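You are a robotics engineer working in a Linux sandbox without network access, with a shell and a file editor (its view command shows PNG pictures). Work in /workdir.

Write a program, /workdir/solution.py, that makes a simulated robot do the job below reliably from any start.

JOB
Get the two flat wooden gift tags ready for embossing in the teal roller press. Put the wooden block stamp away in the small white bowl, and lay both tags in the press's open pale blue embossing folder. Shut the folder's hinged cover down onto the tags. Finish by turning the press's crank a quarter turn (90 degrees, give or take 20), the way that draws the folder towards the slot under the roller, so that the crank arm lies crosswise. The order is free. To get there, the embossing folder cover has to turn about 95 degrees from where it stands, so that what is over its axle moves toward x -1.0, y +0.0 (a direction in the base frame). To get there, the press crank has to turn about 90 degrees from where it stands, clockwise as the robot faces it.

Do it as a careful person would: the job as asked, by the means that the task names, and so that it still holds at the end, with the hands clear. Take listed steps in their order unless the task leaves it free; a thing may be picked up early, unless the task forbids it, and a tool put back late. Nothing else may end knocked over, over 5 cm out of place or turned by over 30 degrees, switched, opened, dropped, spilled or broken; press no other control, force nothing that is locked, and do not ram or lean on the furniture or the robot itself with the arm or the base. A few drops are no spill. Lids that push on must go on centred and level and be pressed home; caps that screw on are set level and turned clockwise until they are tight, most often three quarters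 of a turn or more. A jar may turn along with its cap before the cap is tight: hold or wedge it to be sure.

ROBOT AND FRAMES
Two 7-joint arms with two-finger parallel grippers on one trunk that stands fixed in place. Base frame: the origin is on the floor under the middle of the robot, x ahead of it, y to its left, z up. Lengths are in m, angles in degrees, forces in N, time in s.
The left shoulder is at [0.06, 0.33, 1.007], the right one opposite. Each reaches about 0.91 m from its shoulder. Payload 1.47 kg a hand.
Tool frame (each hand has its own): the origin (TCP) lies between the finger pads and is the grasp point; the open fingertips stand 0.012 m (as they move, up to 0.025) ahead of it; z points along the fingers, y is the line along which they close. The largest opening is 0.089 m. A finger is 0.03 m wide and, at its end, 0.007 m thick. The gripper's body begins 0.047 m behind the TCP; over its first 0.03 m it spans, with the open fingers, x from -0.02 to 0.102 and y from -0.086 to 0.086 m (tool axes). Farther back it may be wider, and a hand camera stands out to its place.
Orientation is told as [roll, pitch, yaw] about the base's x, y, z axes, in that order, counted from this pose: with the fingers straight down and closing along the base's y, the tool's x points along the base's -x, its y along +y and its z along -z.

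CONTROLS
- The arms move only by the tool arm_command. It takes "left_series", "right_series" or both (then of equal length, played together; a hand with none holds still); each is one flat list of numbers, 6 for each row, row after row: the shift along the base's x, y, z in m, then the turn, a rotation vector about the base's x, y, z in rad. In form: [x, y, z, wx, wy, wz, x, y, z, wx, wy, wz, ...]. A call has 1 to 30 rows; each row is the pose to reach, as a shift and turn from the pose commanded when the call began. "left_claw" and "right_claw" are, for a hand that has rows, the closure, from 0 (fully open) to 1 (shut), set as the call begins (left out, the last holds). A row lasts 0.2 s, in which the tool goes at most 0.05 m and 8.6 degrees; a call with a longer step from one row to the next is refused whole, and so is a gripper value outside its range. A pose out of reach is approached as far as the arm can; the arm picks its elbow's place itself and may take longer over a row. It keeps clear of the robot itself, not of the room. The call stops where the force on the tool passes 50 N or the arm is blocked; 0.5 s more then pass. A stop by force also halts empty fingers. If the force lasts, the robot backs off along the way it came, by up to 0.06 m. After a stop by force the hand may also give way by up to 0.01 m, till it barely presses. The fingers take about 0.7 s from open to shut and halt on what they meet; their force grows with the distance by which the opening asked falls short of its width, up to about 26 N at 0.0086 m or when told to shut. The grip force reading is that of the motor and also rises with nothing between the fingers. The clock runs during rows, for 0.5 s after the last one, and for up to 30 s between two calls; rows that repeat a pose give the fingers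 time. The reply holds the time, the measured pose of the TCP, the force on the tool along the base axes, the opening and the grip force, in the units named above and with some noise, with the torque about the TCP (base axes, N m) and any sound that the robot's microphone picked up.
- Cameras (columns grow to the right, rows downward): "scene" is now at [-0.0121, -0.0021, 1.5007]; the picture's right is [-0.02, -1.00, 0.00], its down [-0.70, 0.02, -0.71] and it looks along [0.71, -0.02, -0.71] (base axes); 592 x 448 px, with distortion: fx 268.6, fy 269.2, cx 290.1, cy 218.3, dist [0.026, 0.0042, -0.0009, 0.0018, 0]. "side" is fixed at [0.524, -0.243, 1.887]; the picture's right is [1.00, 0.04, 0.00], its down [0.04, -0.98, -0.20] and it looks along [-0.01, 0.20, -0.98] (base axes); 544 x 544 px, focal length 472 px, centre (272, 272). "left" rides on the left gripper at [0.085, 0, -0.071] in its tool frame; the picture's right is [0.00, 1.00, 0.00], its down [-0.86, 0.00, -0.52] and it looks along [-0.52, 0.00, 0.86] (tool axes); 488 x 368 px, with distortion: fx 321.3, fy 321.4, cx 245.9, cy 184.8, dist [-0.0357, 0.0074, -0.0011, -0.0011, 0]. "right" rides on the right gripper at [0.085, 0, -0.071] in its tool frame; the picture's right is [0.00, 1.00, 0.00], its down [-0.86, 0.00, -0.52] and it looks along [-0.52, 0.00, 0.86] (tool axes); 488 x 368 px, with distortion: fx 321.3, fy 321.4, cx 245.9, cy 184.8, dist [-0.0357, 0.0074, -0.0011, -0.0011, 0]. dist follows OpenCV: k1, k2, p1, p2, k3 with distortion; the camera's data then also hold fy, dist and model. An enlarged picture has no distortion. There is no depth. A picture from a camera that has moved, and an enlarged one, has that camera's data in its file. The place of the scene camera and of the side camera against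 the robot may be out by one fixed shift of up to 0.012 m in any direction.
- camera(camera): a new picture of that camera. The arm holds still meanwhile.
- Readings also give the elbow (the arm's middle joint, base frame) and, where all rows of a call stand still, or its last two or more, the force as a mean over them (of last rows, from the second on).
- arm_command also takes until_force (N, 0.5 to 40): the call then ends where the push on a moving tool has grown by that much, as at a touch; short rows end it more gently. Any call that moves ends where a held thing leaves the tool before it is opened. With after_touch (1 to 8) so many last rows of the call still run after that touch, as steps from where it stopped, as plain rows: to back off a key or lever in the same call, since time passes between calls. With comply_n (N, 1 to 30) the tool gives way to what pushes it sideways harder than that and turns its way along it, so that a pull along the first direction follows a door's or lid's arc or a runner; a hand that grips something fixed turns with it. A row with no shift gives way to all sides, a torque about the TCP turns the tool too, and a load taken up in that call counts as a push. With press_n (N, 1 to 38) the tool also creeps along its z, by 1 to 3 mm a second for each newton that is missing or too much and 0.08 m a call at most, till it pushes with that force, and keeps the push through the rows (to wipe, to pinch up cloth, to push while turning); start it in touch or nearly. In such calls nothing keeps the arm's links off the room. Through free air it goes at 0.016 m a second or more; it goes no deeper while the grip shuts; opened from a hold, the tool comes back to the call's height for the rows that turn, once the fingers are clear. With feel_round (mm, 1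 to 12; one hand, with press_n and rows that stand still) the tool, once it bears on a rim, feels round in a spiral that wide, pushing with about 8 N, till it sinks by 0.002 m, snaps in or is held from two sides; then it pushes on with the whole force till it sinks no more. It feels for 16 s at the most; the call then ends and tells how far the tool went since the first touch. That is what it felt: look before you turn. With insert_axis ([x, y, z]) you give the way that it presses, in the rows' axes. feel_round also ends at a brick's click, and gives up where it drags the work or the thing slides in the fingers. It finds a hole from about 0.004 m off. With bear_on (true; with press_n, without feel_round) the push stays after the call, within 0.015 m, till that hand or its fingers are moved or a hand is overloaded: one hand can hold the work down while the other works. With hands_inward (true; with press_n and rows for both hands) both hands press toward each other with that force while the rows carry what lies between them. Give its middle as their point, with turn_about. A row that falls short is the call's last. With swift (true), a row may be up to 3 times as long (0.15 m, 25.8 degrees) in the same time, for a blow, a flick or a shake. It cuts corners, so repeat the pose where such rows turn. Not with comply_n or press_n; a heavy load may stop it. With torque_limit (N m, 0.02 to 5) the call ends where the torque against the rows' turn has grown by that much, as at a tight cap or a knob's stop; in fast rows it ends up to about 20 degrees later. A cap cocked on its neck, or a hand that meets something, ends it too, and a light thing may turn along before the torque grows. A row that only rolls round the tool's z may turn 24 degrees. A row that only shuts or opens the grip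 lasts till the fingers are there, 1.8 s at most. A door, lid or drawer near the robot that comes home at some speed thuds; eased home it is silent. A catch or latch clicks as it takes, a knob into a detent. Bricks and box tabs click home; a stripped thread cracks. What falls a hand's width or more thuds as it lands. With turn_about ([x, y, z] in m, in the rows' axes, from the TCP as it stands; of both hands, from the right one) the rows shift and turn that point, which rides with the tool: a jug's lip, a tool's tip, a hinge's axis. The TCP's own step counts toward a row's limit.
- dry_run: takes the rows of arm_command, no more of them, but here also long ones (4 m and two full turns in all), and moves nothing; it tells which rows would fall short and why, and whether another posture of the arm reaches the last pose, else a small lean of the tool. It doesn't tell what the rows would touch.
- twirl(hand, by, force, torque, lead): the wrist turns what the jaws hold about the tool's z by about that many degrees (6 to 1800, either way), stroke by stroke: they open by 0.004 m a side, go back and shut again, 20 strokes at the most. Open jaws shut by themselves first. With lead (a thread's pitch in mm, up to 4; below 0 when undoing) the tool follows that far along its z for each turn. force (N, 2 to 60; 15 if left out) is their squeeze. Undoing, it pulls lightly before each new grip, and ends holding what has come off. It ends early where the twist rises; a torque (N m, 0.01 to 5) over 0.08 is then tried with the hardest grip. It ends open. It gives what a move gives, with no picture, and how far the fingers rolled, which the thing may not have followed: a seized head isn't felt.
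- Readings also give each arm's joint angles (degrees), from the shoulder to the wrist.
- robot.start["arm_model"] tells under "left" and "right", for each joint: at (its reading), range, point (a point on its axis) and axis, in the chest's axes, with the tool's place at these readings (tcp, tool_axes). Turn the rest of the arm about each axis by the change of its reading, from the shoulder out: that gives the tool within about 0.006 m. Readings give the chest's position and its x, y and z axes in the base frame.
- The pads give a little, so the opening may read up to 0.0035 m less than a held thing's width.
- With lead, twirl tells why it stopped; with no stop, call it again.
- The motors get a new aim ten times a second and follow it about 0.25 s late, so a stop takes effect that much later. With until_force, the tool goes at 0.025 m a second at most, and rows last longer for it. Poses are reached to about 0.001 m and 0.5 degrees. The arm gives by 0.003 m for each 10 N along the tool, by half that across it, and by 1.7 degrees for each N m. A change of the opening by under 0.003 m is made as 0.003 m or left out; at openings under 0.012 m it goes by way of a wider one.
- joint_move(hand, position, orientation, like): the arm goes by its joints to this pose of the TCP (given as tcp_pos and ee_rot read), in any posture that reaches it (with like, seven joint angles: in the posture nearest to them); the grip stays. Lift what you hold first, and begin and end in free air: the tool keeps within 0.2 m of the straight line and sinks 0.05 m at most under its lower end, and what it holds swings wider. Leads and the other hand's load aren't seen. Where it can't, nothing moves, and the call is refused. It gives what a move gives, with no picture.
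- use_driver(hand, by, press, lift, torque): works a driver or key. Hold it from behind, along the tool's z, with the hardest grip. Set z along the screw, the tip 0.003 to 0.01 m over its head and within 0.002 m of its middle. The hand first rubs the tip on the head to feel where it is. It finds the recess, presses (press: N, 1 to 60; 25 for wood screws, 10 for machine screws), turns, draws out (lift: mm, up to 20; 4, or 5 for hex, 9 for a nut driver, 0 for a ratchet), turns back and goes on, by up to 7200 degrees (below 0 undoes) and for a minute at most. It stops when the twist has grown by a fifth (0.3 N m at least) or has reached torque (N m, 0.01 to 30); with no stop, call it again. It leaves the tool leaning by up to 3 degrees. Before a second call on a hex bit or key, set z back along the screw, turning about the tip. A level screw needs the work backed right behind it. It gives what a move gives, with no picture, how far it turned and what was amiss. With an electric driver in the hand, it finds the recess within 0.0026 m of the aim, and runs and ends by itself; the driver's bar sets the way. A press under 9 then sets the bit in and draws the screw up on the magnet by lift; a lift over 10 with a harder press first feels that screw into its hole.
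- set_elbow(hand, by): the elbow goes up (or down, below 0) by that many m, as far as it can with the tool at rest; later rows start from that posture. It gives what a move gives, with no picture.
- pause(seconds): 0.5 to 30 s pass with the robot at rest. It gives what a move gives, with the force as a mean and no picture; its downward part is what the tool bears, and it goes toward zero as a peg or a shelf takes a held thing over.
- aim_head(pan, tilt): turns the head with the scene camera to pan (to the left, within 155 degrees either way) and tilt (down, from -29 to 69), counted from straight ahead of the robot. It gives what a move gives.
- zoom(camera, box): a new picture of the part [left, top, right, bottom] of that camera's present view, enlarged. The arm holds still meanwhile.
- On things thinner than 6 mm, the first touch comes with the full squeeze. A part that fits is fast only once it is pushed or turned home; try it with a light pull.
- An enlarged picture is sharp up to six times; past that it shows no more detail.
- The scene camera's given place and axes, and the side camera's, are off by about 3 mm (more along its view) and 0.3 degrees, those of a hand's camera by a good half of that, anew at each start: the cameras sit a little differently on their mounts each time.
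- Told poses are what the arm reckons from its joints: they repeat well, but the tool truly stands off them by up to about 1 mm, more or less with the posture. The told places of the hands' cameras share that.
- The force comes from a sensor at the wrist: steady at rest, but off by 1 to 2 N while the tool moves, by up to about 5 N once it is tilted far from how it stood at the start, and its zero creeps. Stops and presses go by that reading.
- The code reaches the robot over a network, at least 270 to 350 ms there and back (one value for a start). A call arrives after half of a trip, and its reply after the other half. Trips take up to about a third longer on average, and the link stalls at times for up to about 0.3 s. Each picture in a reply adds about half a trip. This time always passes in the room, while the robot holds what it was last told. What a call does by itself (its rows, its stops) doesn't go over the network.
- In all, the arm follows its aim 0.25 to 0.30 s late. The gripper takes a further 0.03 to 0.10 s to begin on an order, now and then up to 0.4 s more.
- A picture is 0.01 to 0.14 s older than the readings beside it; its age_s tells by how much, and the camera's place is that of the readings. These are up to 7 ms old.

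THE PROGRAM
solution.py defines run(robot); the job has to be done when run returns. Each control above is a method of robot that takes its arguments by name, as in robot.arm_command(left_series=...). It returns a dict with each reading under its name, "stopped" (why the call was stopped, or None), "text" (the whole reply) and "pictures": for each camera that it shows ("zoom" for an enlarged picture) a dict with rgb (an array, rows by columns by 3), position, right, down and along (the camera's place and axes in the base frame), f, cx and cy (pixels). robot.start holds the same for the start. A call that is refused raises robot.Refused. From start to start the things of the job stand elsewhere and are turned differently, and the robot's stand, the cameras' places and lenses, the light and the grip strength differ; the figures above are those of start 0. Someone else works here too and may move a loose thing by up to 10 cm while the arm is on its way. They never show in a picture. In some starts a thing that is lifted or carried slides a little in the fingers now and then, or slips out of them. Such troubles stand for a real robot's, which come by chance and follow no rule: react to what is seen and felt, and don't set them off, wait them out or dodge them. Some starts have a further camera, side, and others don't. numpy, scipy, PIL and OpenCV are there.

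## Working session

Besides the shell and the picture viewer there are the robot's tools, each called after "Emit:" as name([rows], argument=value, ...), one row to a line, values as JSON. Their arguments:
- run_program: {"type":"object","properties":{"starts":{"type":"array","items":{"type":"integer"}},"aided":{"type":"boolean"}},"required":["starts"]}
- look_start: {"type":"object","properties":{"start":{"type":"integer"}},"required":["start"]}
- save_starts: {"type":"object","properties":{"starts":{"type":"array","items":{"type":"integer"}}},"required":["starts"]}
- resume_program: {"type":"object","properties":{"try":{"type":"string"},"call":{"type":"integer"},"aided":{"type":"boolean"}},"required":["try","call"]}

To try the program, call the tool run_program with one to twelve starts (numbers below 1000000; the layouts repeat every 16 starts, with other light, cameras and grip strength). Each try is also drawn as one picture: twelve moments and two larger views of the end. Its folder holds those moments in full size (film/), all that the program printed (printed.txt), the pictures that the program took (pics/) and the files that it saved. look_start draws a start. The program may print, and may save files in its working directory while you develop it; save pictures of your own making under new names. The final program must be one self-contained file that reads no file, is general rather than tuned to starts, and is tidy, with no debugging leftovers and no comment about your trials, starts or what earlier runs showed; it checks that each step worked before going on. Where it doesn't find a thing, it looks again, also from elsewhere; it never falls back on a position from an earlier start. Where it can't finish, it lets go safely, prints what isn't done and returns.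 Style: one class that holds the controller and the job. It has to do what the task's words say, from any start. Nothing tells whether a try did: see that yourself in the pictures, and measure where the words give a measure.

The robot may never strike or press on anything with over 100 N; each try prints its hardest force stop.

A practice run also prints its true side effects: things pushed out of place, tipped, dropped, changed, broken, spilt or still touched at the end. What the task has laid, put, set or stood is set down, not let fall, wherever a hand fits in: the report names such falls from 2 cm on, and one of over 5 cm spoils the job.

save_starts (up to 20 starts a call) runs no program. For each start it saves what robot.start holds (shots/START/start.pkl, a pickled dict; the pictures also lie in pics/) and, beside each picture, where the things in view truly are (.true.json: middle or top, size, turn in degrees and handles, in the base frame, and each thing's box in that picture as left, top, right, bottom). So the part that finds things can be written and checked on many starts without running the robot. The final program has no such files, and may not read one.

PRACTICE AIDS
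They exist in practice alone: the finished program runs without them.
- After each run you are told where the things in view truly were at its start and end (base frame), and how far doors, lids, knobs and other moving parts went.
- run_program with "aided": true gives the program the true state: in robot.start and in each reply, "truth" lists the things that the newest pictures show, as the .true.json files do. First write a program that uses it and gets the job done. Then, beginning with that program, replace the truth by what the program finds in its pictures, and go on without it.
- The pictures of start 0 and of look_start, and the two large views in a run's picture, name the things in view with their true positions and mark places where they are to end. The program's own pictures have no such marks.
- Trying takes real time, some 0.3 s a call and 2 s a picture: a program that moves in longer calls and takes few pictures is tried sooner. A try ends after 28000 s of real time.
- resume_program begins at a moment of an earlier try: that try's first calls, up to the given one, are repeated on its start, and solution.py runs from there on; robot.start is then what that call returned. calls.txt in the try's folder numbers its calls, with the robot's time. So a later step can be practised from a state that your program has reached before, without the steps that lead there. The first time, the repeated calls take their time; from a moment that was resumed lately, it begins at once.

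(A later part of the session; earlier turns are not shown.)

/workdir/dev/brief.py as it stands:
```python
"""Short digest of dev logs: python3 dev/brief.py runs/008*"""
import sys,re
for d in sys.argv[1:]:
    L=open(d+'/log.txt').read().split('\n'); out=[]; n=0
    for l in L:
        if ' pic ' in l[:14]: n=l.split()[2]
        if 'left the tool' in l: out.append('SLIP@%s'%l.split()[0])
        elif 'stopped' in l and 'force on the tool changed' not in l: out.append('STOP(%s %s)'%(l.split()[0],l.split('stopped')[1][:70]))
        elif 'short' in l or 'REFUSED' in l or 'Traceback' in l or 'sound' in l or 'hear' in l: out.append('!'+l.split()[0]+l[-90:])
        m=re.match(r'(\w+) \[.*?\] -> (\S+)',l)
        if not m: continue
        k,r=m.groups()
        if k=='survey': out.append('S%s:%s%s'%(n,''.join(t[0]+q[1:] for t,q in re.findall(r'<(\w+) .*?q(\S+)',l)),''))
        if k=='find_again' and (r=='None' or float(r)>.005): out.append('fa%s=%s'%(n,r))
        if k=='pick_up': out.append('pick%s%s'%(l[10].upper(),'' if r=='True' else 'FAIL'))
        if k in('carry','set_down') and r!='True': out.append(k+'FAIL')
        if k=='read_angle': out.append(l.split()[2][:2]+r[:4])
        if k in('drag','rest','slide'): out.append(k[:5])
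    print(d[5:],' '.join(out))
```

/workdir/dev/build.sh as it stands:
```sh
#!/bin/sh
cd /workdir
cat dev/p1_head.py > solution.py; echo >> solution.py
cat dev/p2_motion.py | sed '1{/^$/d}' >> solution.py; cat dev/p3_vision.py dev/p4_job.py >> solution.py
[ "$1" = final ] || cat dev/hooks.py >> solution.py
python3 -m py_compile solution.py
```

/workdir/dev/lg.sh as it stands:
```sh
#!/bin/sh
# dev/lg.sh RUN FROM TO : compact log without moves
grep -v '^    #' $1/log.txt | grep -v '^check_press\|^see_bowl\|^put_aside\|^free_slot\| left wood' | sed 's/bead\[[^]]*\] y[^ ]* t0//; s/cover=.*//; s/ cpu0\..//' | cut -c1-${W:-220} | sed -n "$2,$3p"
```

```bash
cd /workdir; W=200 dev/lg.sh runs/028_start110 1 200 | grep -v ' pic '; dev/build.sh
```

```text
rest [right] -> None
measure_press [] -> True press=[0.61, 0.1966, 0.7613, 0.0249] watch_bias=[-0.0003, -0.0007, 0.0, -0.1828]
survey [] -> None bowl=[0.5317, -0.2627, 0.7943] things=[<tag [0.6024 0.103  0.8088] y180 q1.00 h0.003>, <stamp [ 0.5333 -0.2647  0.7823] y89 q1.00 h0.019>, <tag [ 0.5884 -0.0256  0.7812] y360 q0.99 h
approach [<tag [ 0.5884 -0.0256  0.7812] y360 q0.99 h0.003 LEAN[ 0. -1.  0.]>] -> None
plan_drag [<tag [ 0.5884 -0.0256  0.7812] y360 q0.99 h0.003 LEAN[ 0. -1.  0.]>] -> [[0.4983, -0.0342, 0.7959, 0.0, 20.0, -90.0761], [0.5884, -0.0342, 0.7959, 0.0, 20.0, -90.0761]]
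drag [<tag [ 0.5884 -0.0256  0.7812] y360 q0.99 h0.003 LEAN[ 0. -1.  0.]>] -> None
pick_up [<tag [ 0.5884 -0.0256  0.7812] y360 q0.99 h0.003 LEAN[ 0. -1.  0.]>] -> False held=None
survey [] -> None bowl=[0.5319, -0.2627, 0.7943] things=[<tag [0.6028 0.103  0.8088] y180 q0.99 h0.003>, <stamp [ 0.5334 -0.2647  0.7823] y89 q1.00 h0.019>, <tag [ 0.6414 -0.0268  0.7807] y361 q0.97 h
approach [<tag [ 0.6414 -0.0268  0.7807] y361 q0.97 h0.003 LEAN[-0. -1.  0.]>] -> None
plan_drag [<tag [ 0.6414 -0.0268  0.7807] y361 q0.97 h0.003 LEAN[-0. -1.  0.]>] -> [[0.5509, -0.0327, 0.7953, 0.0, 15.0, -92.47], [0.6411, -0.0332, 0.7953, 0.0, 15.0, -92.47]]
drag [<tag [ 0.6414 -0.0268  0.7807] y361 q0.97 h0.003 LEAN[-0. -1.  0.]>] -> None
pick_up [<tag [ 0.6414 -0.0268  0.7807] y361 q0.97 h0.003 LEAN[-0. -1.  0.]>] -> False held=None
survey [] -> None bowl=[0.5321, -0.2622, 0.7943] things=[<tag [0.6026 0.1032 0.8088] y180 q1.00 h0.003>, <stamp [ 0.5325 -0.2657  0.7823] y90 q1.00 h0.019>, <tag [ 0.6376 -0.0346  0.7628] y0 q1.00 h0.
approach [<tag [ 0.6376 -0.0346  0.7628] y0 q1.00 h0.003>] -> None
plan_drag [<tag [ 0.6376 -0.0346  0.7628] y0 q1.00 h0.003>] -> [[0.6376, -0.0526, 0.7893, 0.0, 0.0, -17.9266], [0.6376, -0.1076, 0.7893, 0.0, 0.0, -17.9266]]
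find_again [<tag [ 0.638  -0.0341  0.7628] y0 q1.00 h0.003>] -> 0.0007
drag [<tag [ 0.638  -0.0341  0.7628] y0 q1.00 h0.003>] -> None
pick_up [<tag [ 0.638  -0.0341  0.7628] y0 q1.00 h0.003>] -> False held=None
survey [] -> None bowl=[0.5348, -0.2541, 0.7943] things=[<tag [0.6028 0.1029 0.8088] y180 q0.99 h0.003>, <tag [ 0.6387 -0.0669  0.7628] y-1 q1.00 h0.003>, <stamp [ 0.5332 -0.2647  0.7823] y89 q1.00 h0
approach [<tag [ 0.6387 -0.0669  0.7628] y-1 q1.00 h0.003>] -> None
plan_drag [<tag [ 0.6387 -0.0669  0.7628] y-1 q1.00 h0.003>] -> [[0.6387, -0.0669, 0.7893, 0.0, 0.0, -5.5667], [0.6222, -0.0955, 0.7893, 0.0, 0.0, -5.5667]]
find_again [<tag [ 0.6387 -0.0669  0.7628] y-1 q1.00 h0.003>] -> 0.0001
drag [<tag [ 0.6387 -0.0669  0.7628] y-1 q1.00 h0.003>] -> None
pick_up [<tag [ 0.6387 -0.0669  0.7628] y-1 q1.00 h0.003>] -> False held=None
survey [] -> None bowl=[0.5315, -0.2632, 0.7943] things=[<tag [0.6026 0.1033 0.8088] y180 q1.00 h0.003>, <tag [ 0.629  -0.0835  0.7628] y358 q1.00 h0.003>, <stamp [ 0.5332 -0.2648  0.7823] y89 q1.00 h
find_again [<tag [ 0.6287 -0.0839  0.7628] y358 q1.00 h0.003>] -> 0.0006
find_again [<tag [ 0.6293 -0.0838  0.7628] y358 q1.00 h0.003>] -> 0.0006
approach [<tag [ 0.6293 -0.0838  0.7628] y358 q1.00 h0.003>] -> {'pose': '[0.6293, -0.0838, 0.7797, 0.0, 0.0, -1.7502]', 'opening': '0.0720', 'width': '0.0560'}
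pick_up [<tag [ 0.6293 -0.0838  0.7616] y358 q1.00 h0.003>] -> True held=<held c[0.0005 0.     0.0207] w0.0559>
plan_laying [[-0.008, -0.164, 0.046]] -> [0.6026, 0.0326, 0.8284, 0.0, 0.0, 0.0249]
carry [[0.6026, 0.0326, 0.8284, 0.0, 0.0, 0.0249]] -> True
check_load [view] -> None held=<held c[0.0001 0.     0.0222] w0.0559>
plan_laying [[-0.008, -0.164, 0.046]] -> [0.6022, 0.0326, 0.83, 0.0, 0.0, 0.0249]
set_down [[0.6022, 0.0326, 0.83, 0.0, 0.0, 0.0249], 0.0080] -> True
survey [] -> None bowl=[0.5323, -0.2628, 0.7931] things=[<tag [0.6026 0.1032 0.8076] y180 q1.00 h0.003>, <tag [0.6033 0.0323 0.8076] y0 q1.00 h0.003>, <stamp [ 0.5333 -0.2647  0.7811] y89 q1.00 h0.019
fill_folder [] -> None press=[0.61, 0.1966, 0.7601, 0.0249] cpu24.0
```

Emit:
run_program(starts=[117,118,119,120,121,122,123,124,125,126])

```text
start 117: the program ran to its end; ended at 249 s after 125 calls; force stops 0; side effects: none; picture: runs/029_start117/film.png
truly, at the start (base frame, m): wood block stamp middle [0.648, 0.035, 0.819], turned -90.0 degrees; bead dish middle [0.622, -0.457, 0.776], turned -34.0 degrees; plywood gift tag middle [0.666, -0.127, 0.761], turned -84.0 degrees; embossing folder top [0.658, 0.035, 0.806], turned -90.0 degrees; plywood gift tag middle [0.576, -0.186, 0.761], turned 98.0 degrees; embossing folder cover middle [0.73, 0.035, 0.876], turned to 95.0 degrees (shut 0.0, open 99.0); press crank middle [0.534, 0.15, 0.863], turned to 0.0 degrees (shut 0.0, open 360.0)
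truly, at the end (base frame, m): wood block stamp middle [0.625, -0.461, 0.778], turned -90.0 degrees; bead dish middle [0.622, -0.458, 0.776], turned -33.0 degrees; plywood gift tag middle [0.656, 0.004, 0.807], turned 0.0 degrees; embossing folder top [0.658, 0.049, 0.806], turned -90.0 degrees; plywood gift tag middle [0.657, 0.073, 0.807], turned -180.0 degrees; embossing folder cover middle [0.657, 0.049, 0.814], turned to 4.2 degrees (shut 0.0, open 99.0); press crank middle [0.534, 0.118, 0.83], turned to 91.2 degrees (shut 0.0, open 360.0); press roller middle [0.66, 0.15, 0.831], turned to 41.7 degrees (shut 0.0, open 360.0); embossing press middle [0.66, 0.15, 0.819], turned -90.0 degrees; press bed middle [0.66, 0.049, 0.8], slid to 0.0146 (shut 0.0, open 0.23); punch plunger middle [0.809, 0.37, 0.8], slid to -0.0 (shut 0.0, open 0.016); punch lever middle [0.841, 0.37, 0.808], turned to -9.0 degrees (shut -9.0, open 2.0); circle punch middle [0.841, 0.37, 0.784], turned -90.0 degrees
truly, parts that move: embossing folder cover turns from 0 (shut) to 99 (open) degrees: 95 at the start, 4.2 to 95.1 on the way, 4.2 at the end; press crank turns from 0 (shut) to 360 (open) degrees: 0 at the start, 0 to 91.2 on the way, 91.2 at the end; press roller turns from 0 (shut) to 360 (open) degrees: 0 at the start, 0 to 41.7 on the way, 41.7 at the end; press bed slides from 0 (shut) to 230 (open) mm: 0 at the start, 0 to 14.6 on the way, 14.6 at the end; punch plunger slides from 0 (shut) to 16 (open) mm: -0 at the start, -0 to -0 on the way, -0 at the end; punch lever turns from -9 (shut) to 2 (open) degrees: -9 at the start, -9 to -9 on the way, -9 at the end
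Done: stamp in the bowl, tags under the cover, crank crosswise.
clock 247.9 pics 39 calls 125

start 118: the program ran to its end; ended at 204 s after 104 calls; force stops 0; side effects: none; picture: runs/029_start118/film.png
truly, at the start (base frame, m): wood block stamp middle [0.648, 0.035, 0.819], turned -90.0 degrees; bead dish middle [0.641, -0.341, 0.776], turned 177.0 degrees; plywood gift tag middle [0.698, -0.134, 0.761], turned -119.0 degrees; embossing folder top [0.658, 0.035, 0.806], turned -90.0 degrees; plywood gift tag middle [0.589, -0.194, 0.761], turned 76.0 degrees; embossing folder cover middle [0.73, 0.035, 0.876], turned to 95.0 degrees (shut 0.0, open 99.0); press crank middle [0.534, 0.15, 0.863], turned to 0.0 degrees (shut 0.0, open 360.0)
truly, at the end (base frame, m): wood block stamp middle [0.64, -0.343, 0.777], turned -90.0 degrees; bead dish middle [0.641, -0.341, 0.776], turned 177.0 degrees; plywood gift tag middle [0.652, 0.077, 0.808], turned 2.0 degrees; embossing folder top [0.658, 0.049, 0.806], turned -90.0 degrees; plywood gift tag middle [0.652, 0.004, 0.807], turned -180.0 degrees; embossing folder cover middle [0.657, 0.049, 0.813], turned to 3.6 degrees (shut 0.0, open 99.0); press crank middle [0.534, 0.118, 0.83], turned to 90.6 degrees (shut 0.0, open 360.0); press roller middle [0.66, 0.15, 0.831], turned to 41.5 degrees (shut 0.0, open 360.0); embossing press middle [0.66, 0.15, 0.819], turned -90.0 degrees; press bed middle [0.66, 0.049, 0.8], slid to 0.0145 (shut 0.0, open 0.23); punch lever middle [0.841, 0.37, 0.808], turned to -9.0 degrees (shut -9.0, open 2.0); circle punch middle [0.841, 0.37, 0.784], turned -90.0 degrees
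truly, parts that move: embossing folder cover turns from 0 (shut) to 99 (open) degrees: 95 at the start, 3.6 to 95.1 on the way, 3.6 at the end; press crank turns from 0 (shut) to 360 (open) degrees: 0 at the start, 0 to 90.6 on the way, 90.6 at the end; press roller turns from 0 (shut) to 360 (open) degrees: 0 at the start, 0 to 41.5 on the way, 41.5 at the end; press bed slides from 0 (shut) to 230 (open) mm: 0 at the start, 0 to 14.5 on the way, 14.5 at the end; punch plunger slides from 0 (shut) to 16 (open) mm: -0 at the start, -0 to -0 on the way, -0 at the end; punch lever turns from -9 (shut) to 2 (open) degrees: -9 at the start, -9 to -9 on the way, -9 at the end
Done: stamp in the bowl, tags under the cover, crank crosswise.
clock 203.1 pics 29 calls 104

start 119: the program ran to its end; ended at 262 s after 130 calls; force stops 0; side effects: none; picture: runs/029_start119/film.png
truly, at the start (base frame, m): wood block stamp middle [0.648, -0.015, 0.819], turned -90.0 degrees; bead dish middle [0.606, -0.356, 0.776], turned 151.0 degrees; plywood gift tag middle [0.717, -0.185, 0.761], turned -4.0 degrees; embossing folder top [0.658, -0.015, 0.806], turned -90.0 degrees; plywood gift tag middle [0.559, -0.176, 0.761], turned 88.0 degrees; embossing folder cover middle [0.73, -0.015, 0.876], turned to 95.0 degrees (shut 0.0, open 99.0); press crank middle [0.534, 0.1, 0.863], turned to 0.0 degrees (shut 0.0, open 360.0)
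truly, at the end (base frame, m): wood block stamp middle [0.603, -0.36, 0.779], turned -89.0 degrees; bead dish middle [0.606, -0.356, 0.776], turned 151.0 degrees; plywood gift tag middle [0.65, -0.056, 0.807], turned -180.0 degrees; embossing folder top [0.658, -0.001, 0.806], turned -90.0 degrees; plywood gift tag middle [0.652, 0.019, 0.807], turned 180.0 degrees; embossing folder cover middle [0.657, -0.001, 0.813], turned to 3.4 degrees (shut 0.0, open 99.0); press crank middle [0.534, 0.068, 0.83], turned to 91.5 degrees (shut 0.0, open 360.0); press roller middle [0.66, 0.1, 0.831], turned to 41.9 degrees (shut 0.0, open 360.0); embossing press middle [0.66, 0.1, 0.819], turned -90.0 degrees; press bed middle [0.66, -0.001, 0.8], slid to 0.0146 (shut 0.0, open 0.23); punch plunger middle [0.809, 0.32, 0.8], slid to -0.0 (shut 0.0, open 0.016); punch lever middle [0.841, 0.32, 0.808], turned to -9.0 degrees (shut -9.0, open 2.0); circle punch middle [0.841, 0.32, 0.784], turned -90.0 degrees
truly, parts that move: embossing folder cover turns from 0 (shut) to 99 (open) degrees: 95 at the start, 3.4 to 95.2 on the way, 3.4 at the end; press crank turns from 0 (shut) to 360 (open) degrees: 0 at the start, 0 to 91.5 on the way, 91.5 at the end; press roller turns from 0 (shut) to 360 (open) degrees: 0 at the start, 0 to 41.9 on the way, 41.9 at the end; press bed slides from 0 (shut) to 230 (open) mm: 0 at the start, 0 to 14.6 on the way, 14.6 at the end; punch plunger slides from 0 (shut) to 16 (open) mm: -0 at the start, -0 to -0 on the way, -0 at the end; punch lever turns from -9 (shut) to 2 (open) degrees: -9 at the start, -9 to -9 on the way, -9 at the end
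Done: stamp in the bowl, tags under the cover, crank crosswise.
clock 261.7 pics 36 calls 130

start 120: the program ran to its end; ended at 226 s after 113 calls; force stops 0; side effects: none; picture: runs/029_start120/film.png
truly, at the start (base frame, m): wood block stamp middle [0.648, -0.015, 0.819], turned -90.0 degrees; bead dish middle [0.597, -0.489, 0.776], turned -95.0 degrees; plywood gift tag middle [0.63, -0.221, 0.761], turned -83.0 degrees; embossing folder top [0.658, -0.015, 0.806], turned -90.0 degrees; plywood gift tag middle [0.546, -0.208, 0.761], turned -129.0 degrees; embossing folder cover middle [0.73, -0.015, 0.876], turned to 95.0 degrees (shut 0.0, open 99.0); press crank middle [0.534, 0.1, 0.863], turned to 0.0 degrees (shut 0.0, open 360.0)
truly, at the end (base frame, m): wood block stamp middle [0.596, -0.493, 0.777], turned -91.0 degrees; bead dish middle [0.597, -0.489, 0.776], turned -95.0 degrees; plywood gift tag middle [0.648, -0.055, 0.808], turned 0.0 degrees; embossing folder top [0.658, 0.0, 0.806], turned -90.0 degrees; plywood gift tag middle [0.648, 0.019, 0.807], turned 0.0 degrees; embossing folder cover middle [0.657, 0.0, 0.812], turned to 3.2 degrees (shut 0.0, open 99.0); press crank middle [0.534, 0.068, 0.83], turned to 91.7 degrees (shut 0.0, open 360.0); press roller middle [0.66, 0.1, 0.831], turned to 42.0 degrees (shut 0.0, open 360.0); embossing press middle [0.66, 0.1, 0.819], turned -90.0 degrees; press bed middle [0.66, 0.0, 0.8], slid to 0.0146 (shut 0.0, open 0.23); punch lever middle [0.841, 0.32, 0.808], turned to -9.0 degrees (shut -9.0, open 2.0); circle punch middle [0.841, 0.32, 0.784], turned -90.0 degrees
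truly, parts that move: embossing folder cover turns from 0 (shut) to 99 (open) degrees: 95 at the start, 3.2 to 95.1 on the way, 3.2 at the end; press crank turns from 0 (shut) to 360 (open) degrees: 0 at the start, 0 to 91.7 on the way, 91.7 at the end; press roller turns from 0 (shut) to 360 (open) degrees: 0 at the start, 0 to 42 on the way, 42 at the end; press bed slides from 0 (shut) to 230 (open) mm: 0 at the start, 0 to 14.6 on the way, 14.6 at the end; punch plunger slides from 0 (shut) to 16 (open) mm: -0 at the start, -0 to -0 on the way, -0 at the end; punch lever turns from -9 (shut) to 2 (open) degrees: -9 at the start, -9 to -9 on the way, -9 at the end
Done: stamp in the bowl, tags under the cover, crank crosswise.
clock 225.0 pics 33 calls 113

start 121: the program ran to its end; ended at 239 s after 113 calls; force stops 0; side effects: none; picture: runs/029_start121/film.png
truly, at the start (base frame, m): wood block stamp middle [0.648, 0.035, 0.819], turned -90.0 degrees; bead dish middle [0.655, -0.485, 0.776], turned -70.0 degrees; plywood gift tag middle [0.626, -0.144, 0.761], turned -136.0 degrees; embossing folder top [0.658, 0.035, 0.806], turned -90.0 degrees; plywood gift tag middle [0.577, -0.282, 0.761], turned -106.0 degrees; embossing folder cover middle [0.73, 0.035, 0.876], turned to 95.0 degrees (shut 0.0, open 99.0); press crank middle [0.534, 0.15, 0.863], turned to 0.0 degrees (shut 0.0, open 360.0); press roller middle [0.66, 0.15, 0.831], turned to 0.0 degrees (shut 0.0, open 360.0)
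truly, at the end (base frame, m): wood block stamp middle [0.655, -0.486, 0.777], turned -90.0 degrees; bead dish middle [0.655, -0.485, 0.776], turned -70.0 degrees; plywood gift tag middle [0.653, 0.069, 0.808], turned 0.0 degrees; embossing folder top [0.658, 0.049, 0.806], turned -90.0 degrees; plywood gift tag middle [0.65, -0.002, 0.807], turned 0.0 degrees; embossing folder cover middle [0.657, 0.049, 0.813], turned to 3.5 degrees (shut 0.0, open 99.0); press crank middle [0.534, 0.118, 0.83], turned to 91.1 degrees (shut 0.0, open 360.0); press roller middle [0.66, 0.15, 0.831], turned to 41.7 degrees (shut 0.0, open 360.0); embossing press middle [0.66, 0.15, 0.819], turned -90.0 degrees; press bed middle [0.66, 0.049, 0.8], slid to 0.0146 (shut 0.0, open 0.23); punch plunger middle [0.809, 0.37, 0.8], slid to -0.0 (shut 0.0, open 0.016); punch lever middle [0.841, 0.37, 0.808], turned to -9.0 degrees (shut -9.0, open 2.0); circle punch middle [0.841, 0.37, 0.784], turned -90.0 degrees
truly, parts that move: embossing folder cover turns from 0 (shut) to 99 (open) degrees: 95 at the start, 3.5 to 95.1 on the way, 3.5 at the end; press crank turns from 0 (shut) to 360 (open) degrees: 0 at the start, 0 to 91.1 on the way, 91.1 at the end; press roller turns from 0 (shut) to 360 (open) degrees: 0 at the start, 0 to 41.7 on the way, 41.7 at the end; press bed slides from 0 (shut) to 230 (open) mm: 0 at the start, 0 to 14.6 on the way, 14.6 at the end; punch plunger slides from 0 (shut) to 16 (open) mm: -0 at the start, -0 to -0 on the way, -0 at the end; punch lever turns from -9 (shut) to 2 (open) degrees: -9 at the start, -9 to -9 on the way, -9 at the end
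Done: stamp in the bowl, tags under the cover, crank crosswise.
clock 238.2 pics 33 calls 113

start 122: the program ran to its end; ended at 234 s after 114 calls; force stops 0; side effects: none; picture: runs/029_start122/film.png
truly, at the start (base frame, m): wood block stamp middle [0.598, -0.015, 0.819], turned -90.0 degrees; bead dish middle [0.643, -0.498, 0.776], turned -157.0 degrees; plywood gift tag middle [0.525, -0.228, 0.761], turned 57.0 degrees; embossing folder top [0.608, -0.015, 0.806], turned -90.0 degrees; plywood gift tag middle [0.56, -0.333, 0.761], turned 176.0 degrees; embossing folder cover middle [0.68, -0.015, 0.876], turned to 95.0 degrees (shut 0.0, open 99.0); press crank middle [0.484, 0.1, 0.863], turned to 0.0 degrees (shut 0.0, open 360.0); press roller middle [0.61, 0.1, 0.831], turned to 0.0 degrees (shut 0.0, open 360.0)
truly, at the end (base frame, m): wood block stamp middle [0.643, -0.498, 0.777], turned -90.0 degrees; bead dish middle [0.643, -0.498, 0.776], turned -157.0 degrees; plywood gift tag middle [0.597, 0.022, 0.807], turned -180.0 degrees; embossing folder top [0.608, -0.001, 0.806], turned -90.0 degrees; plywood gift tag middle [0.598, -0.048, 0.808], turned 0.0 degrees; embossing folder cover middle [0.607, -0.001, 0.812], turned to 3.1 degrees (shut 0.0, open 99.0); press crank middle [0.484, 0.068, 0.831], turned to 88.7 degrees (shut 0.0, open 360.0); press roller middle [0.61, 0.1, 0.831], turned to 40.6 degrees (shut 0.0, open 360.0); embossing press middle [0.61, 0.1, 0.819], turned -90.0 degrees; press bed middle [0.61, -0.001, 0.8], slid to 0.0142 (shut 0.0, open 0.23); punch lever middle [0.791, 0.32, 0.808], turned to -9.0 degrees (shut -9.0, open 2.0); crinkled foil piece middle [0.833, -0.436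, 0.762], its own corners [[0.773, -0.381, 0.76], [0.8, -0.493, 0.764], [0.894, -0.489, 0.764], [0.866, -0.365, 0.761]], 100% lying open; silicone mat middle [0.817, -0.484, 0.761], its own corners [[0.724, -0.434, 0.761], [0.767, -0.577, 0.761], [0.91, -0.533, 0.761], [0.866, -0.39, 0.761]], 100% lying open; white backing paper middle [0.845, -0.442, 0.763], its own corners [[0.784, -0.38, 0.761], [0.829, -0.472, 0.778], [0.905, -0.507, 0.767], [0.872, -0.36, 0.761]], 95% lying open
truly, parts that move: embossing folder cover turns from 0 (shut) to 99 (open) degrees: 95 at the start, 3.1 to 95.1 on the way, 3.1 at the end; press crank turns from 0 (shut) to 360 (open) degrees: 0 at the start, 0 to 88.7 on the way, 88.7 at the end; press roller turns from 0 (shut) to 360 (open) degrees: 0 at the start, 0 to 40.6 on the way, 40.6 at the end; press bed slides from 0 (shut) to 230 (open) mm: 0 at the start, 0 to 14.2 on the way, 14.2 at the end; punch plunger slides from 0 (shut) to 16 (open) mm: -0 at the start, -0 to -0 on the way, -0 at the end; punch lever turns from -9 (shut) to 2 (open) degrees: -9 at the start, -9 to -9 on the way, -9 at the end
Done: stamp in the bowl, tags under the cover, crank crosswise.
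clock 233.7 pics 33 calls 114

start 123: the program ran to its end; ended at 214 s after 110 calls; force stops 0; side effects: none; picture: runs/029_start123/film.png
truly, at the start (base frame, m): wood block stamp middle [0.648, -0.015, 0.819], turned -90.0 degrees; bead dish middle [0.6, -0.456, 0.776], turned -96.0 degrees; plywood gift tag middle [0.68, -0.19, 0.761], turned 0.0 degrees; embossing folder top [0.658, -0.015, 0.806], turned -90.0 degrees; plywood gift tag middle [0.573, -0.167, 0.761], turned 161.0 degrees; embossing folder cover middle [0.73, -0.015, 0.876], turned to 95.0 degrees (shut 0.0, open 99.0); press crank middle [0.534, 0.1, 0.863], turned to 0.0 degrees (shut 0.0, open 360.0); press roller middle [0.66, 0.1, 0.831], turned to 0.0 degrees (shut 0.0, open 360.0)
truly, at the end (base frame, m): wood block stamp middle [0.6, -0.458, 0.777], turned -90.0 degrees; bead dish middle [0.6, -0.456, 0.776], turned -96.0 degrees; plywood gift tag middle [0.654, -0.048, 0.807], turned 179.0 degrees; embossing folder top [0.658, -0.001, 0.806], turned -90.0 degrees; plywood gift tag middle [0.655, 0.021, 0.807], turned -180.0 degrees; embossing folder cover middle [0.657, -0.001, 0.813], turned to 3.9 degrees (shut 0.0, open 99.0); press crank middle [0.534, 0.068, 0.831], turned to 90.1 degrees (shut 0.0, open 360.0); press roller middle [0.66, 0.1, 0.831], turned to 41.2 degrees (shut 0.0, open 360.0); embossing press middle [0.66, 0.1, 0.819], turned -90.0 degrees; press bed middle [0.66, -0.001, 0.8], slid to 0.0144 (shut 0.0, open 0.23); punch lever middle [0.841, 0.32, 0.808], turned to -9.0 degrees (shut -9.0, open 2.0); circle punch middle [0.841, 0.32, 0.784], turned -90.0 degrees
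truly, parts that move: embossing folder cover turns from 0 (shut) to 99 (open) degrees: 95 at the start, 3.9 to 95.1 on the way, 3.9 at the end; press crank turns from 0 (shut) to 360 (open) degrees: 0 at the start, 0 to 90.1 on the way, 90.1 at the end; press roller turns from 0 (shut) to 360 (open) degrees: 0 at the start, 0 to 41.2 on the way, 41.2 at the end; press bed slides from 0 (shut) to 230 (open) mm: 0 at the start, 0 to 14.4 on the way, 14.4 at the end; punch plunger slides from 0 (shut) to 16 (open) mm: -0 at the start, -0 to -0 on the way, -0 at the end; punch lever turns from -9 (shut) to 2 (open) degrees: -9 at the start, -9 to -9 on the way, -9 at the end
Done: stamp in the bowl, tags under the cover, crank crosswise.
clock 213.6 pics 31 calls 110

start 124: the program ran to its end; ended at 225 s after 111 calls; force stops 0; side effects: none; picture: runs/029_start124/film.png
truly, at the start (base frame, m): wood block stamp middle [0.598, 0.035, 0.819], turned -90.0 degrees; bead dish middle [0.64, -0.376, 0.776], turned 120.0 degrees; plywood gift tag middle [0.643, -0.155, 0.761], turned -140.0 degrees; embossing folder top [0.608, 0.035, 0.806], turned -90.0 degrees; plywood gift tag middle [0.483, -0.207, 0.761], turned 95.0 degrees; embossing folder cover middle [0.68, 0.035, 0.876], turned to 95.0 degrees (shut 0.0, open 99.0); press crank middle [0.484, 0.15, 0.863], turned to 0.0 degrees (shut 0.0, open 360.0); press roller middle [0.61, 0.15, 0.831], turned to 0.0 degrees (shut 0.0, open 360.0)
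truly, at the end (base frame, m): wood block stamp middle [0.641, -0.378, 0.777], turned -90.0 degrees; bead dish middle [0.64, -0.376, 0.776], turned 120.0 degrees; plywood gift tag middle [0.602, 0.07, 0.808], turned 0.0 degrees; embossing folder top [0.608, 0.049, 0.806], turned -90.0 degrees; plywood gift tag middle [0.6, -0.002, 0.807], turned -180.0 degrees; embossing folder cover middle [0.607, 0.049, 0.813], turned to 3.4 degrees (shut 0.0, open 99.0); press crank middle [0.484, 0.118, 0.83], turned to 91.3 degrees (shut 0.0, open 360.0); press roller middle [0.61, 0.15, 0.831], turned to 41.8 degrees (shut 0.0, open 360.0); embossing press middle [0.61, 0.15, 0.819], turned -90.0 degrees; press bed middle [0.61, 0.049, 0.8], slid to 0.0146 (shut 0.0, open 0.23); punch plunger middle [0.759, 0.37, 0.8], slid to -0.0 (shut 0.0, open 0.016); punch lever middle [0.791, 0.37, 0.808], turned to -9.0 degrees (shut -9.0, open 2.0); silicone mat middle [0.817, -0.434, 0.761], its own corners [[0.724, -0.384, 0.761], [0.767, -0.527, 0.761], [0.91, -0.483, 0.761], [0.866, -0.34, 0.761]], 100% lying open; crinkled foil piece middle [0.833, -0.386, 0.762], its own corners [[0.773, -0.331, 0.76], [0.8, -0.443, 0.764], [0.894, -0.439, 0.764], [0.866, -0.315, 0.761]], 100% lying open; white backing paper middle [0.845, -0.392, 0.763], its own corners [[0.784, -0.33, 0.761], [0.83, -0.422, 0.778], [0.905, -0.457, 0.767], [0.872, -0.31, 0.761]], 95% lying open; printed backing paper middle [0.815, -0.498, 0.764], its own corners [[0.768, -0.489, 0.77], [0.769, -0.558, 0.761], [0.863, -0.556, 0.76], [0.862, -0.488, 0.77]], 77% lying open
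truly, parts that move: embossing folder cover turns from 0 (shut) to 99 (open) degrees: 95 at the start, 3.4 to 95.1 on the way, 3.4 at the end; press crank turns from 0 (shut) to 360 (open) degrees: 0 at the start, 0 to 91.3 on the way, 91.3 at the end; press roller turns from 0 (shut) to 360 (open) degrees: 0 at the start, 0 to 41.8 on the way, 41.8 at the end; press bed slides from 0 (shut) to 230 (open) mm: 0 at the start, 0 to 14.6 on the way, 14.6 at the end; punch plunger slides from 0 (shut) to 16 (open) mm: -0 at the start, -0 to -0 on the way, -0 at the end; punch lever turns from -9 (shut) to 2 (open) degrees: -9 at the start, -9 to -9 on the way, -9 at the end
Done: stamp in the bowl, tags under the cover, crank crosswise.
clock 224.2 pics 32 calls 111

start 125: the program ran to its end; ended at 221 s after 111 calls; force stops 0; side effects: none; picture: runs/029_start125/film.png
truly, at the start (base frame, m): wood block stamp middle [0.648, 0.035, 0.819], turned -90.0 degrees; bead dish middle [0.562, -0.467, 0.776], turned -28.0 degrees; plywood gift tag middle [0.692, -0.117, 0.761], turned 148.0 degrees; embossing folder top [0.658, 0.035, 0.806], turned -90.0 degrees; plywood gift tag middle [0.585, -0.142, 0.761], turned 18.0 degrees; embossing folder cover middle [0.73, 0.035, 0.876], turned to 95.0 degrees (shut 0.0, open 99.0); press crank middle [0.534, 0.15, 0.863], turned to 0.0 degrees (shut 0.0, open 360.0); press roller middle [0.66, 0.15, 0.831], turned to 0.0 degrees (shut 0.0, open 360.0)
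truly, at the end (base frame, m): wood block stamp middle [0.563, -0.461, 0.779], turned -90.0 degrees; bead dish middle [0.562, -0.466, 0.776], turned -29.0 degrees; plywood gift tag middle [0.653, 0.068, 0.807], turned 180.0 degrees; embossing folder top [0.658, 0.05, 0.806], turned -90.0 degrees; plywood gift tag middle [0.655, -0.002, 0.807], turned -180.0 degrees; embossing folder cover middle [0.657, 0.05, 0.813], turned to 3.8 degrees (shut 0.0, open 99.0); press crank middle [0.534, 0.118, 0.829], turned to 92.4 degrees (shut 0.0, open 360.0); press roller middle [0.66, 0.15, 0.831], turned to 42.3 degrees (shut 0.0, open 360.0); embossing press middle [0.66, 0.15, 0.819], turned -90.0 degrees; press bed middle [0.66, 0.05, 0.8], slid to 0.0148 (shut 0.0, open 0.23); punch plunger middle [0.809, 0.37, 0.8], slid to -0.0 (shut 0.0, open 0.016); punch lever middle [0.841, 0.37, 0.808], turned to -9.0 degrees (shut -9.0, open 2.0); circle punch middle [0.841, 0.37, 0.784], turned -90.0 degrees
truly, parts that move: embossing folder cover turns from 0 (shut) to 99 (open) degrees: 95 at the start, 3.8 to 95.1 on the way, 3.8 at the end; press crank turns from 0 (shut) to 360 (open) degrees: 0 at the start, 0 to 92.4 on the way, 92.4 at the end; press roller turns from 0 (shut) to 360 (open) degrees: 0 at the start, 0 to 42.3 on the way, 42.3 at the end; press bed slides from 0 (shut) to 230 (open) mm: 0 at the start, 0 to 14.8 on the way, 14.8 at the end; punch plunger slides from 0 (shut) to 16 (open) mm: -0 at the start, -0 to -0 on the way, -0 at the end; punch lever turns from -9 (shut) to 2 (open) degrees: -9 at the start, -9 to -9 on the way, -9 at the end
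Done: stamp in the bowl, tags under the cover, crank crosswise.
clock 220.2 pics 32 calls 111

start 126: the program ran to its end; ended at 232 s after 115 calls; force stops 0; side effects: none; picture: runs/029_start126/film.png
truly, at the start (base frame, m): wood block stamp middle [0.598, 0.085, 0.819], turned -90.0 degrees; bead dish middle [0.534, -0.266, 0.776], turned 127.0 degrees; plywood gift tag middle [0.613, -0.073, 0.761], turned -55.0 degrees; embossing folder top [0.608, 0.085, 0.806], turned -90.0 degrees; plywood gift tag middle [0.498, -0.132, 0.761], turned 71.0 degrees; embossing folder cover middle [0.68, 0.085, 0.876], turned to 95.0 degrees (shut 0.0, open 99.0); press crank middle [0.484, 0.2, 0.863], turned to 0.0 degrees (shut 0.0, open 360.0); press roller middle [0.61, 0.2, 0.831], turned to 0.0 degrees (shut 0.0, open 360.0); embossing press middle [0.61, 0.2, 0.819], turned -90.0 degrees
truly, at the end (base frame, m): wood block stamp middle [0.535, -0.271, 0.779], turned -91.0 degrees; bead dish middle [0.534, -0.267, 0.776], turned 128.0 degrees; plywood gift tag middle [0.598, 0.049, 0.807], turned 0.0 degrees; embossing folder top [0.608, 0.099, 0.806], turned -90.0 degrees; plywood gift tag middle [0.603, 0.121, 0.807], turned -180.0 degrees; embossing folder cover middle [0.607, 0.099, 0.813], turned to 3.4 degrees (shut 0.0, open 99.0); press crank middle [0.484, 0.168, 0.831], turned to 90.1 degrees (shut 0.0, open 360.0); press roller middle [0.61, 0.2, 0.831], turned to 41.2 degrees (shut 0.0, open 360.0); embossing press middle [0.61, 0.2, 0.819], turned -90.0 degrees; press bed middle [0.61, 0.099, 0.8], slid to 0.0144 (shut 0.0, open 0.23); punch lever middle [0.791, 0.42, 0.808], turned to -9.0 degrees (shut -9.0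, open 2.0); silicone mat middle [0.817, -0.384, 0.761], its own corners [[0.724, -0.334, 0.761], [0.767, -0.477, 0.761], [0.91, -0.433, 0.761], [0.866, -0.29, 0.761]], 100% lying open; printed backing paper middle [0.815, -0.448, 0.764], its own corners [[0.768, -0.439, 0.77], [0.769, -0.508, 0.761], [0.863, -0.506, 0.76], [0.862, -0.438, 0.77]], 77% lying open; red and green acetate leaf middle [0.78, -0.517, 0.761], its own corners [[0.755, -0.493, 0.761], [0.756, -0.542, 0.761], [0.807, -0.536, 0.761], [0.811, -0.498, 0.761]], 100% lying open; crinkled foil piece middle [0.833, -0.336, 0.762], its own corners [[0.773, -0.281, 0.76], [0.8, -0.393, 0.764], [0.894, -0.389, 0.764], [0.866, -0.265, 0.761]], 100% lying open; white backing paper middle [0.845, -0.342, 0.763], its own corners [[0.784, -0.28, 0.761], [0.83, -0.372, 0.778], [0.905, -0.407, 0.767], [0.872, -0.26, 0.761]], 95% lying open
truly, parts that move: embossing folder cover turns from 0 (shut) to 99 (open) degrees: 95 at the start, 3.4 to 95.1 on the way, 3.4 at the end; press crank turns from 0 (shut) to 360 (open) degrees: 0 at the start, 0 to 90.1 on the way, 90.1 at the end; press roller turns from 0 (shut) to 360 (open) degrees: 0 at the start, 0 to 41.2 on the way, 41.2 at the end; press bed slides from 0 (shut) to 230 (open) mm: 0 at the start, 0 to 14.4 on the way, 14.4 at the end; punch plunger slides from 0 (shut) to 16 (open) mm: -0 at the start, -0 to -0 on the way, -0 at the end; punch lever turns from -9 (shut) to 2 (open) degrees: -9 at the start, -9 to -9 on the way, -9 at the end
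Done: stamp in the bowl, tags under the cover, crank crosswise.
clock 230.8 pics 34 calls 115
```

```bash
cd /workdir; cp -r dev /tmp/dev_good_029; python3 dev/brief.py runs/029* | cut -c1-260
```

```text
029_start117 rest S6:s.00t.00t.00 pickS S13:t.00t.00s.99 fa15=None pickTFAIL S19:t.00t.00s.00 pickT S26:t.00t.00s.00 pickT S33:t.00t.00s.00 co93.0 rest co5.00 rest cr-1.0 cr94.0
029_start118 rest S5:s.00t.00t.00 pickS S11:t.00t.00s.96 pickT SLIP@#46 S17:t.00t.00s.96 pickT S23:t.00t.00s.94 co95.0 rest co4.00 rest cr-1.0 cr82.0
029_start119 rest S5:s.00t.99t.00 pickS S11:t.99s.00t.00 fa13=0.0549 pickT SLIP@#46 carryFAIL S18:t.00s.00t.00 pickT S24:t.00s.00t.00 pickT S30:t.00t.00s.00 co94.0 rest co4.00 rest cr-1.0 cr86.0
029_start120 rest S6:s.00t.00t.00 pickS S13:t.00t.00s.99 pickT S20:t.00t.00s.00 pickT S27:t.00t.00s.99 co94.0 rest co4.00 rest cr-1.0 cr86.0
029_start121 rest S6:s.00t.00t.00 pickS S13:t.00t.00s.00 pickT S20:t.00t.00s.00 pickT S27:t.00t.00s.00 co92.0 rest co4.00 rest cr-1.0 cr89.0
029_start122 rest S6:s.00t.00t.00 pickS S13:t.00t.00s.00 pickT S20:t.00t.00s.00 pickT S27:t.00t.00s.00 co93.0 rest co3.00 rest cr-1.0 cr84.0
029_start123 rest S5:s.00t.00t.00 pickS S12:t.00t.00s.00 pickT S19:t.00t.00s.00 pickT SLIP@#72 carryFAIL S25:t.00t.00s.00 co94.0 rest co5.00 rest cr-1.0 cr81.0
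029_start124 rest S5:s.00t.00t.00 pickS S12:t.00t.00s.00 pickT S19:t.00t.00s.00 pickT S26:t.00t.00s.00 co97.0 rest co5.00 rest cr-1.0 cr82.0
029_start125 rest S5:s.00t.00t.00 pickS S12:t.99s.00t.00 pickT S19:t.00t.00s.00 pickT S26:t.00t.00s.00 co98.0 rest co6.00 rest cr-1.0 cr82.0
029_start126 rest S5:s.00t.00t.00 pickS S11:t.00t.00s.00 fa13=None pickTFAIL S16:t.00t.00s.00 pickT S22:t.00t.00s.00 pickT S28:t.00t.00s.00 co96.0 rest co5.00 rest cr-1.0 cr85.0
```

View /workdir/runs/029_start119/film.png

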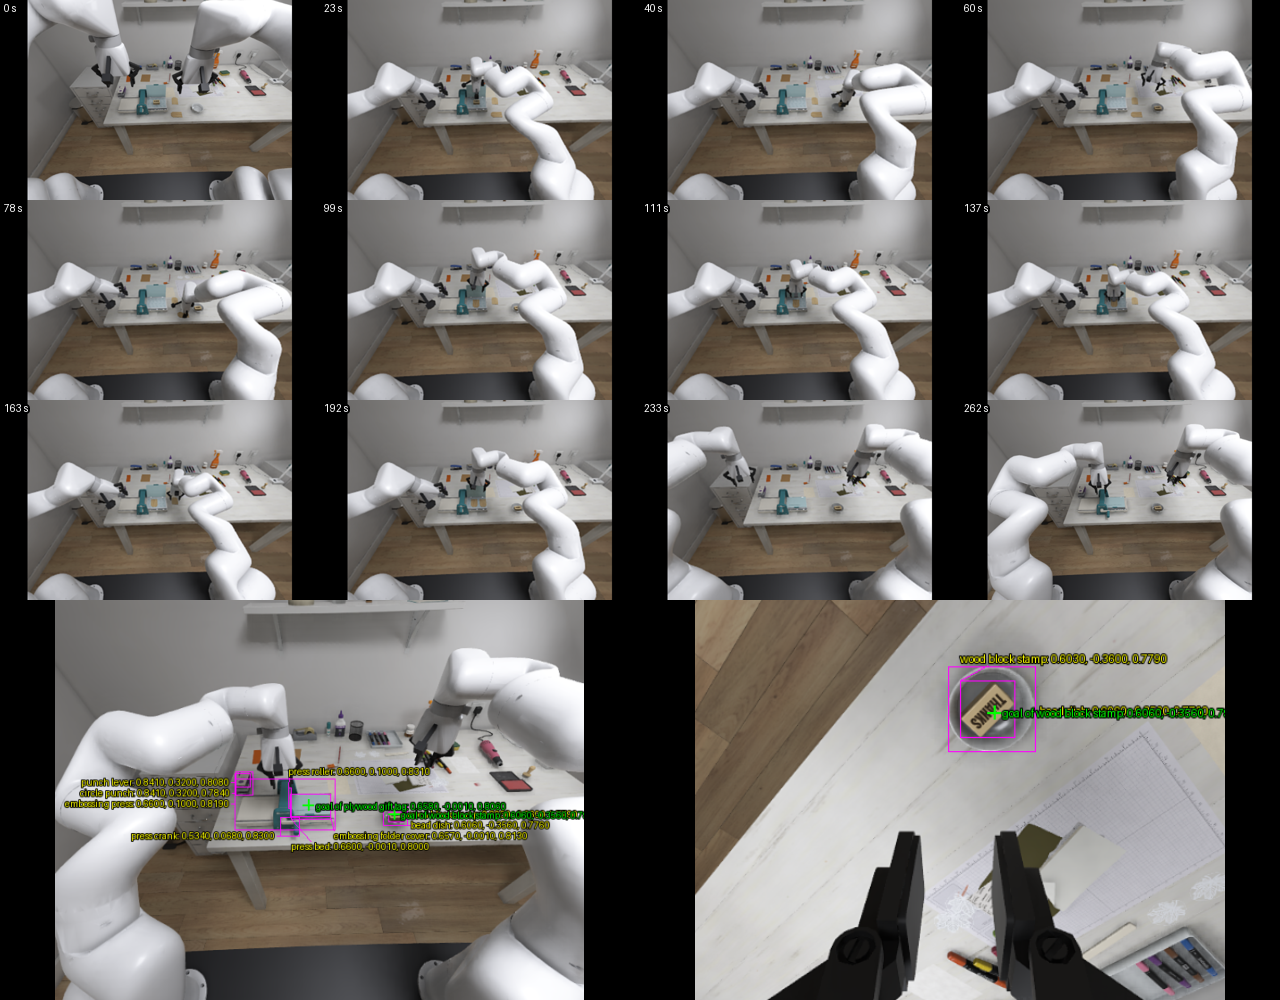

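```bash
cd /workdir; grep -n 'fill_folder' -A40 runs/029_start119/log.txt | cut -c1-170; cat dev/scen.py | head -40
```

```text
166:fill_folder [] -> None press=[0.6588, 0.0971, 0.76, 0.084] cpu12.5
167-  #103 pic 31 left
168-check_press [] -> None cpu0.0
169-  #104 pic 32 left
170-read_angle [view, cover] -> 94.0000 cpu0.0
171-    #105 201.8 r n8 [0.6286, -0.0264, 0.9832] [0.1, -0.1, -18.5] F [-0.1, 0.0, 0.2] op 0.0888 J [24, 36, 5, 62, -3, 80, -131] 
172-  #106 pic 33 right
173-    #107 207.1 r n16 [0.6969, -0.0582, 1.0023] [28.0, 0.0, -89.7] F [0.3, -0.5, 0.9] op 0.0888 J [37, 25, -14, 87, -8, 42, -59] 
174-    #108 209.2 r n3 [0.697, -0.0581, 1.0025] [28.0, 0.0, -89.7] F [0.4, -0.5, 1.0] op 0.0256 J [37, 25, -13, 87, -8, 42, -59] 
175-    #109 212.6 r n12 [0.7246, -0.0578, 0.95] [28.0, 0.0, -89.7] F [0.4, -0.5, 1.0] op 0.0256 J [34, 33, -12, 84, -7, 37, -60] 
176-    #110 219.7 r n22 [0.5971, -0.0574, 0.8768] [52.5, 0.0, -90.0] F [0.4, -0.7, 1.6] op 0.0256 J [93, 47, -74, 127, -47, -15, 6] 
177-    #111 222.6 r n7 [0.5775, -0.0586, 0.8327] [60.1, 0.0, -90.1] F [0.9, -1.3, 2.6] op 0.0256 J [102, 73, -79, 133, -33, -28, 16] 
178-    #112 224.7 r n6 [0.5478, -0.0582, 0.8374] [60.1, 0.0, -90.1] F [1.1, -1.3, 2.2] op 0.0256 J [108, 72, -80, 138, -33, -27, 16] 
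179-    #113 226.9 r n6 [0.5481, -0.0592, 1.0596] [59.9, 0.0, -90.1] F [1.5, -1.4, 2.1] op 0.0256 J [139, 26, -114, 133, -49, 7, -8] 
180-    #114 230.6 r n0 [0.5598, -0.3594, 1.1002] [0.2, -0.1, -45.0] F [-0.1, 0.3, 0.1] op 0.0256 J [34, 6, -41, 89, 4, 85, -141] 
181-rest [right] -> None cpu0.0
182-  #115 pic 34 left
183-read_angle [view, cover] -> 4.0000 cpu0.0
184-    #116 233.2 l n0 [0.5605, 0.3, 1.1004] [-0.1, 0.0, 20.1] F [-0.4, -0.6, -0.2] op 0.0888 J [21, 5, -19, 89, 1, 85, -157] 
185-rest [left] -> None cpu0.0
186-    #117 235.9 l n8 [0.5576, 0.0868, 1.0296] [0.2, 11.8, 4.9] F [-0.2, -0.3, -0.5] op 0.0888 J [28, 25, -7, 71, 8, 94, -153] 
187-  #118 pic 35 left
188-read_angle [view, crank] -> -1.0000 cpu0.1
189-    #119 238.5 l n5 [0.5139, 0.0971, 0.9658] [-0.2, 0.1, 0.1] F [-0.2, -0.7, -0.3] op 0.0888 J [33, 7, -6, 107, 1, 64, -153] 
190-    #120 240.6 l n3 [0.5142, 0.0972, 0.9659] [-0.2, 0.1, 0.2] F [-0.4, -0.4, -0.5] op 0.0508 J [33, 7, -6, 107, 1, 64, -153] 
191-    #121 244.9 l n8 [0.5138, 0.0971, 0.8858] [-0.2, 0.1, 0.2] F [-0.5, -0.6, -0.2] op 0.0508 J [32, 12, -5, 115, 1, 52, -154] 
192-    #122 246.6 l n3 [0.5138, 0.0971, 0.8859] [-0.2, 0.1, 0.2] F [-0.6, -0.7, -0.4] op 0.0288 J [32, 12, -5, 115, 1, 52, -154] 
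193-    #123 248.8 l n6 [0.5138, 0.075, 0.8815] [13.2, 0.0, 0.0] F [0.0, -0.3, -0.2] op 0.0288 J [38, 20, -5, 104, -10, 62, -141] 
194-    #124 251.0 l n6 [0.5142, 0.0574, 0.8698] [26.0, 0.1, 0.1] F [0.1, -0.3, -0.1] op 0.0292 J [44, 29, -6, 93, -17, 74, -134] 
195-    #125 253.1 l n6 [0.5138, 0.0459, 0.8491] [38.7, -0.1, 0.1] F [0.7, -0.7, -0.7] op 0.0288 J [49, 41, -7, 80, -22, 86, -130] 
196-    #126 255.2 l n6 [0.5138, 0.0436, 0.8295] [52.0, -0.1, 0.1] F [0.2, -0.5, -0.3] op 0.0288 J [52, 54, -9, 66, -27, 98, -129] 
197-    #127 256.9 l n3 [0.5135, 0.0436, 0.8299] [52.0, -0.1, 0.2] F [0.3, -0.6, -0.2] op 0.046 J [52, 54, -9, 66, -27, 98, -129] 
198-    #128 258.4 l n3 [0.5135, 0.0078, 0.856] [51.8, 0.4, 0.1] F [0.4, -0.9, -0.2] op 0.046 J [53, 61, -8, 50, -26, 108, -132] 
199-    #129 261.7 l n12 [0.5597, 0.0869, 1.0305] [0.0, 11.6, 5.2] F [-0.3, -0.6, -0.4] op 0.046 J [24, 25, -1, 70, 5, 93, -151] 
200-  #130 pic 36 left
201-read_angle [view, crank] -> 86.0000 cpu0.1


# ======== dev scenarios: make trouble on purpose, then run the job ========
def _get(d,kind,i=0):
    for _ in range(3):
        d.survey()
        t=[t for t in d.things if t.kind==kind and (kind=='stamp' or t.floor<.78)]
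        t=sorted(t,key=lambda t:-t.at[1])[min(i,len(t)-1)]
        if d.pick_up(t): return True
def _put(d,place,roll,pitch,yaw,drop=0):
    goal=d.load_pose(d.from_press(place),roll,pitch,yaw)
    d.carry(goal)
    if not d.holding(): return d.put_aside()
    if drop: d.move('right',d.raised(goal,drop),step=.01); d.let_go(d.held.width+.008)
    else: d.set_down(goal,.008)
    d.put_aside()
def run(robot):
    d=Dev(robot)
    try:
        d.find_press()
        SCEN(d)
        _log('=== scenario set up')
        d.run()
    except Exception: _log(_tb.format_exc()); print(_tb.format_exc()[-600:])
    print('clock',d.state['clock'],'pics',d.n,'calls',d.k)
```

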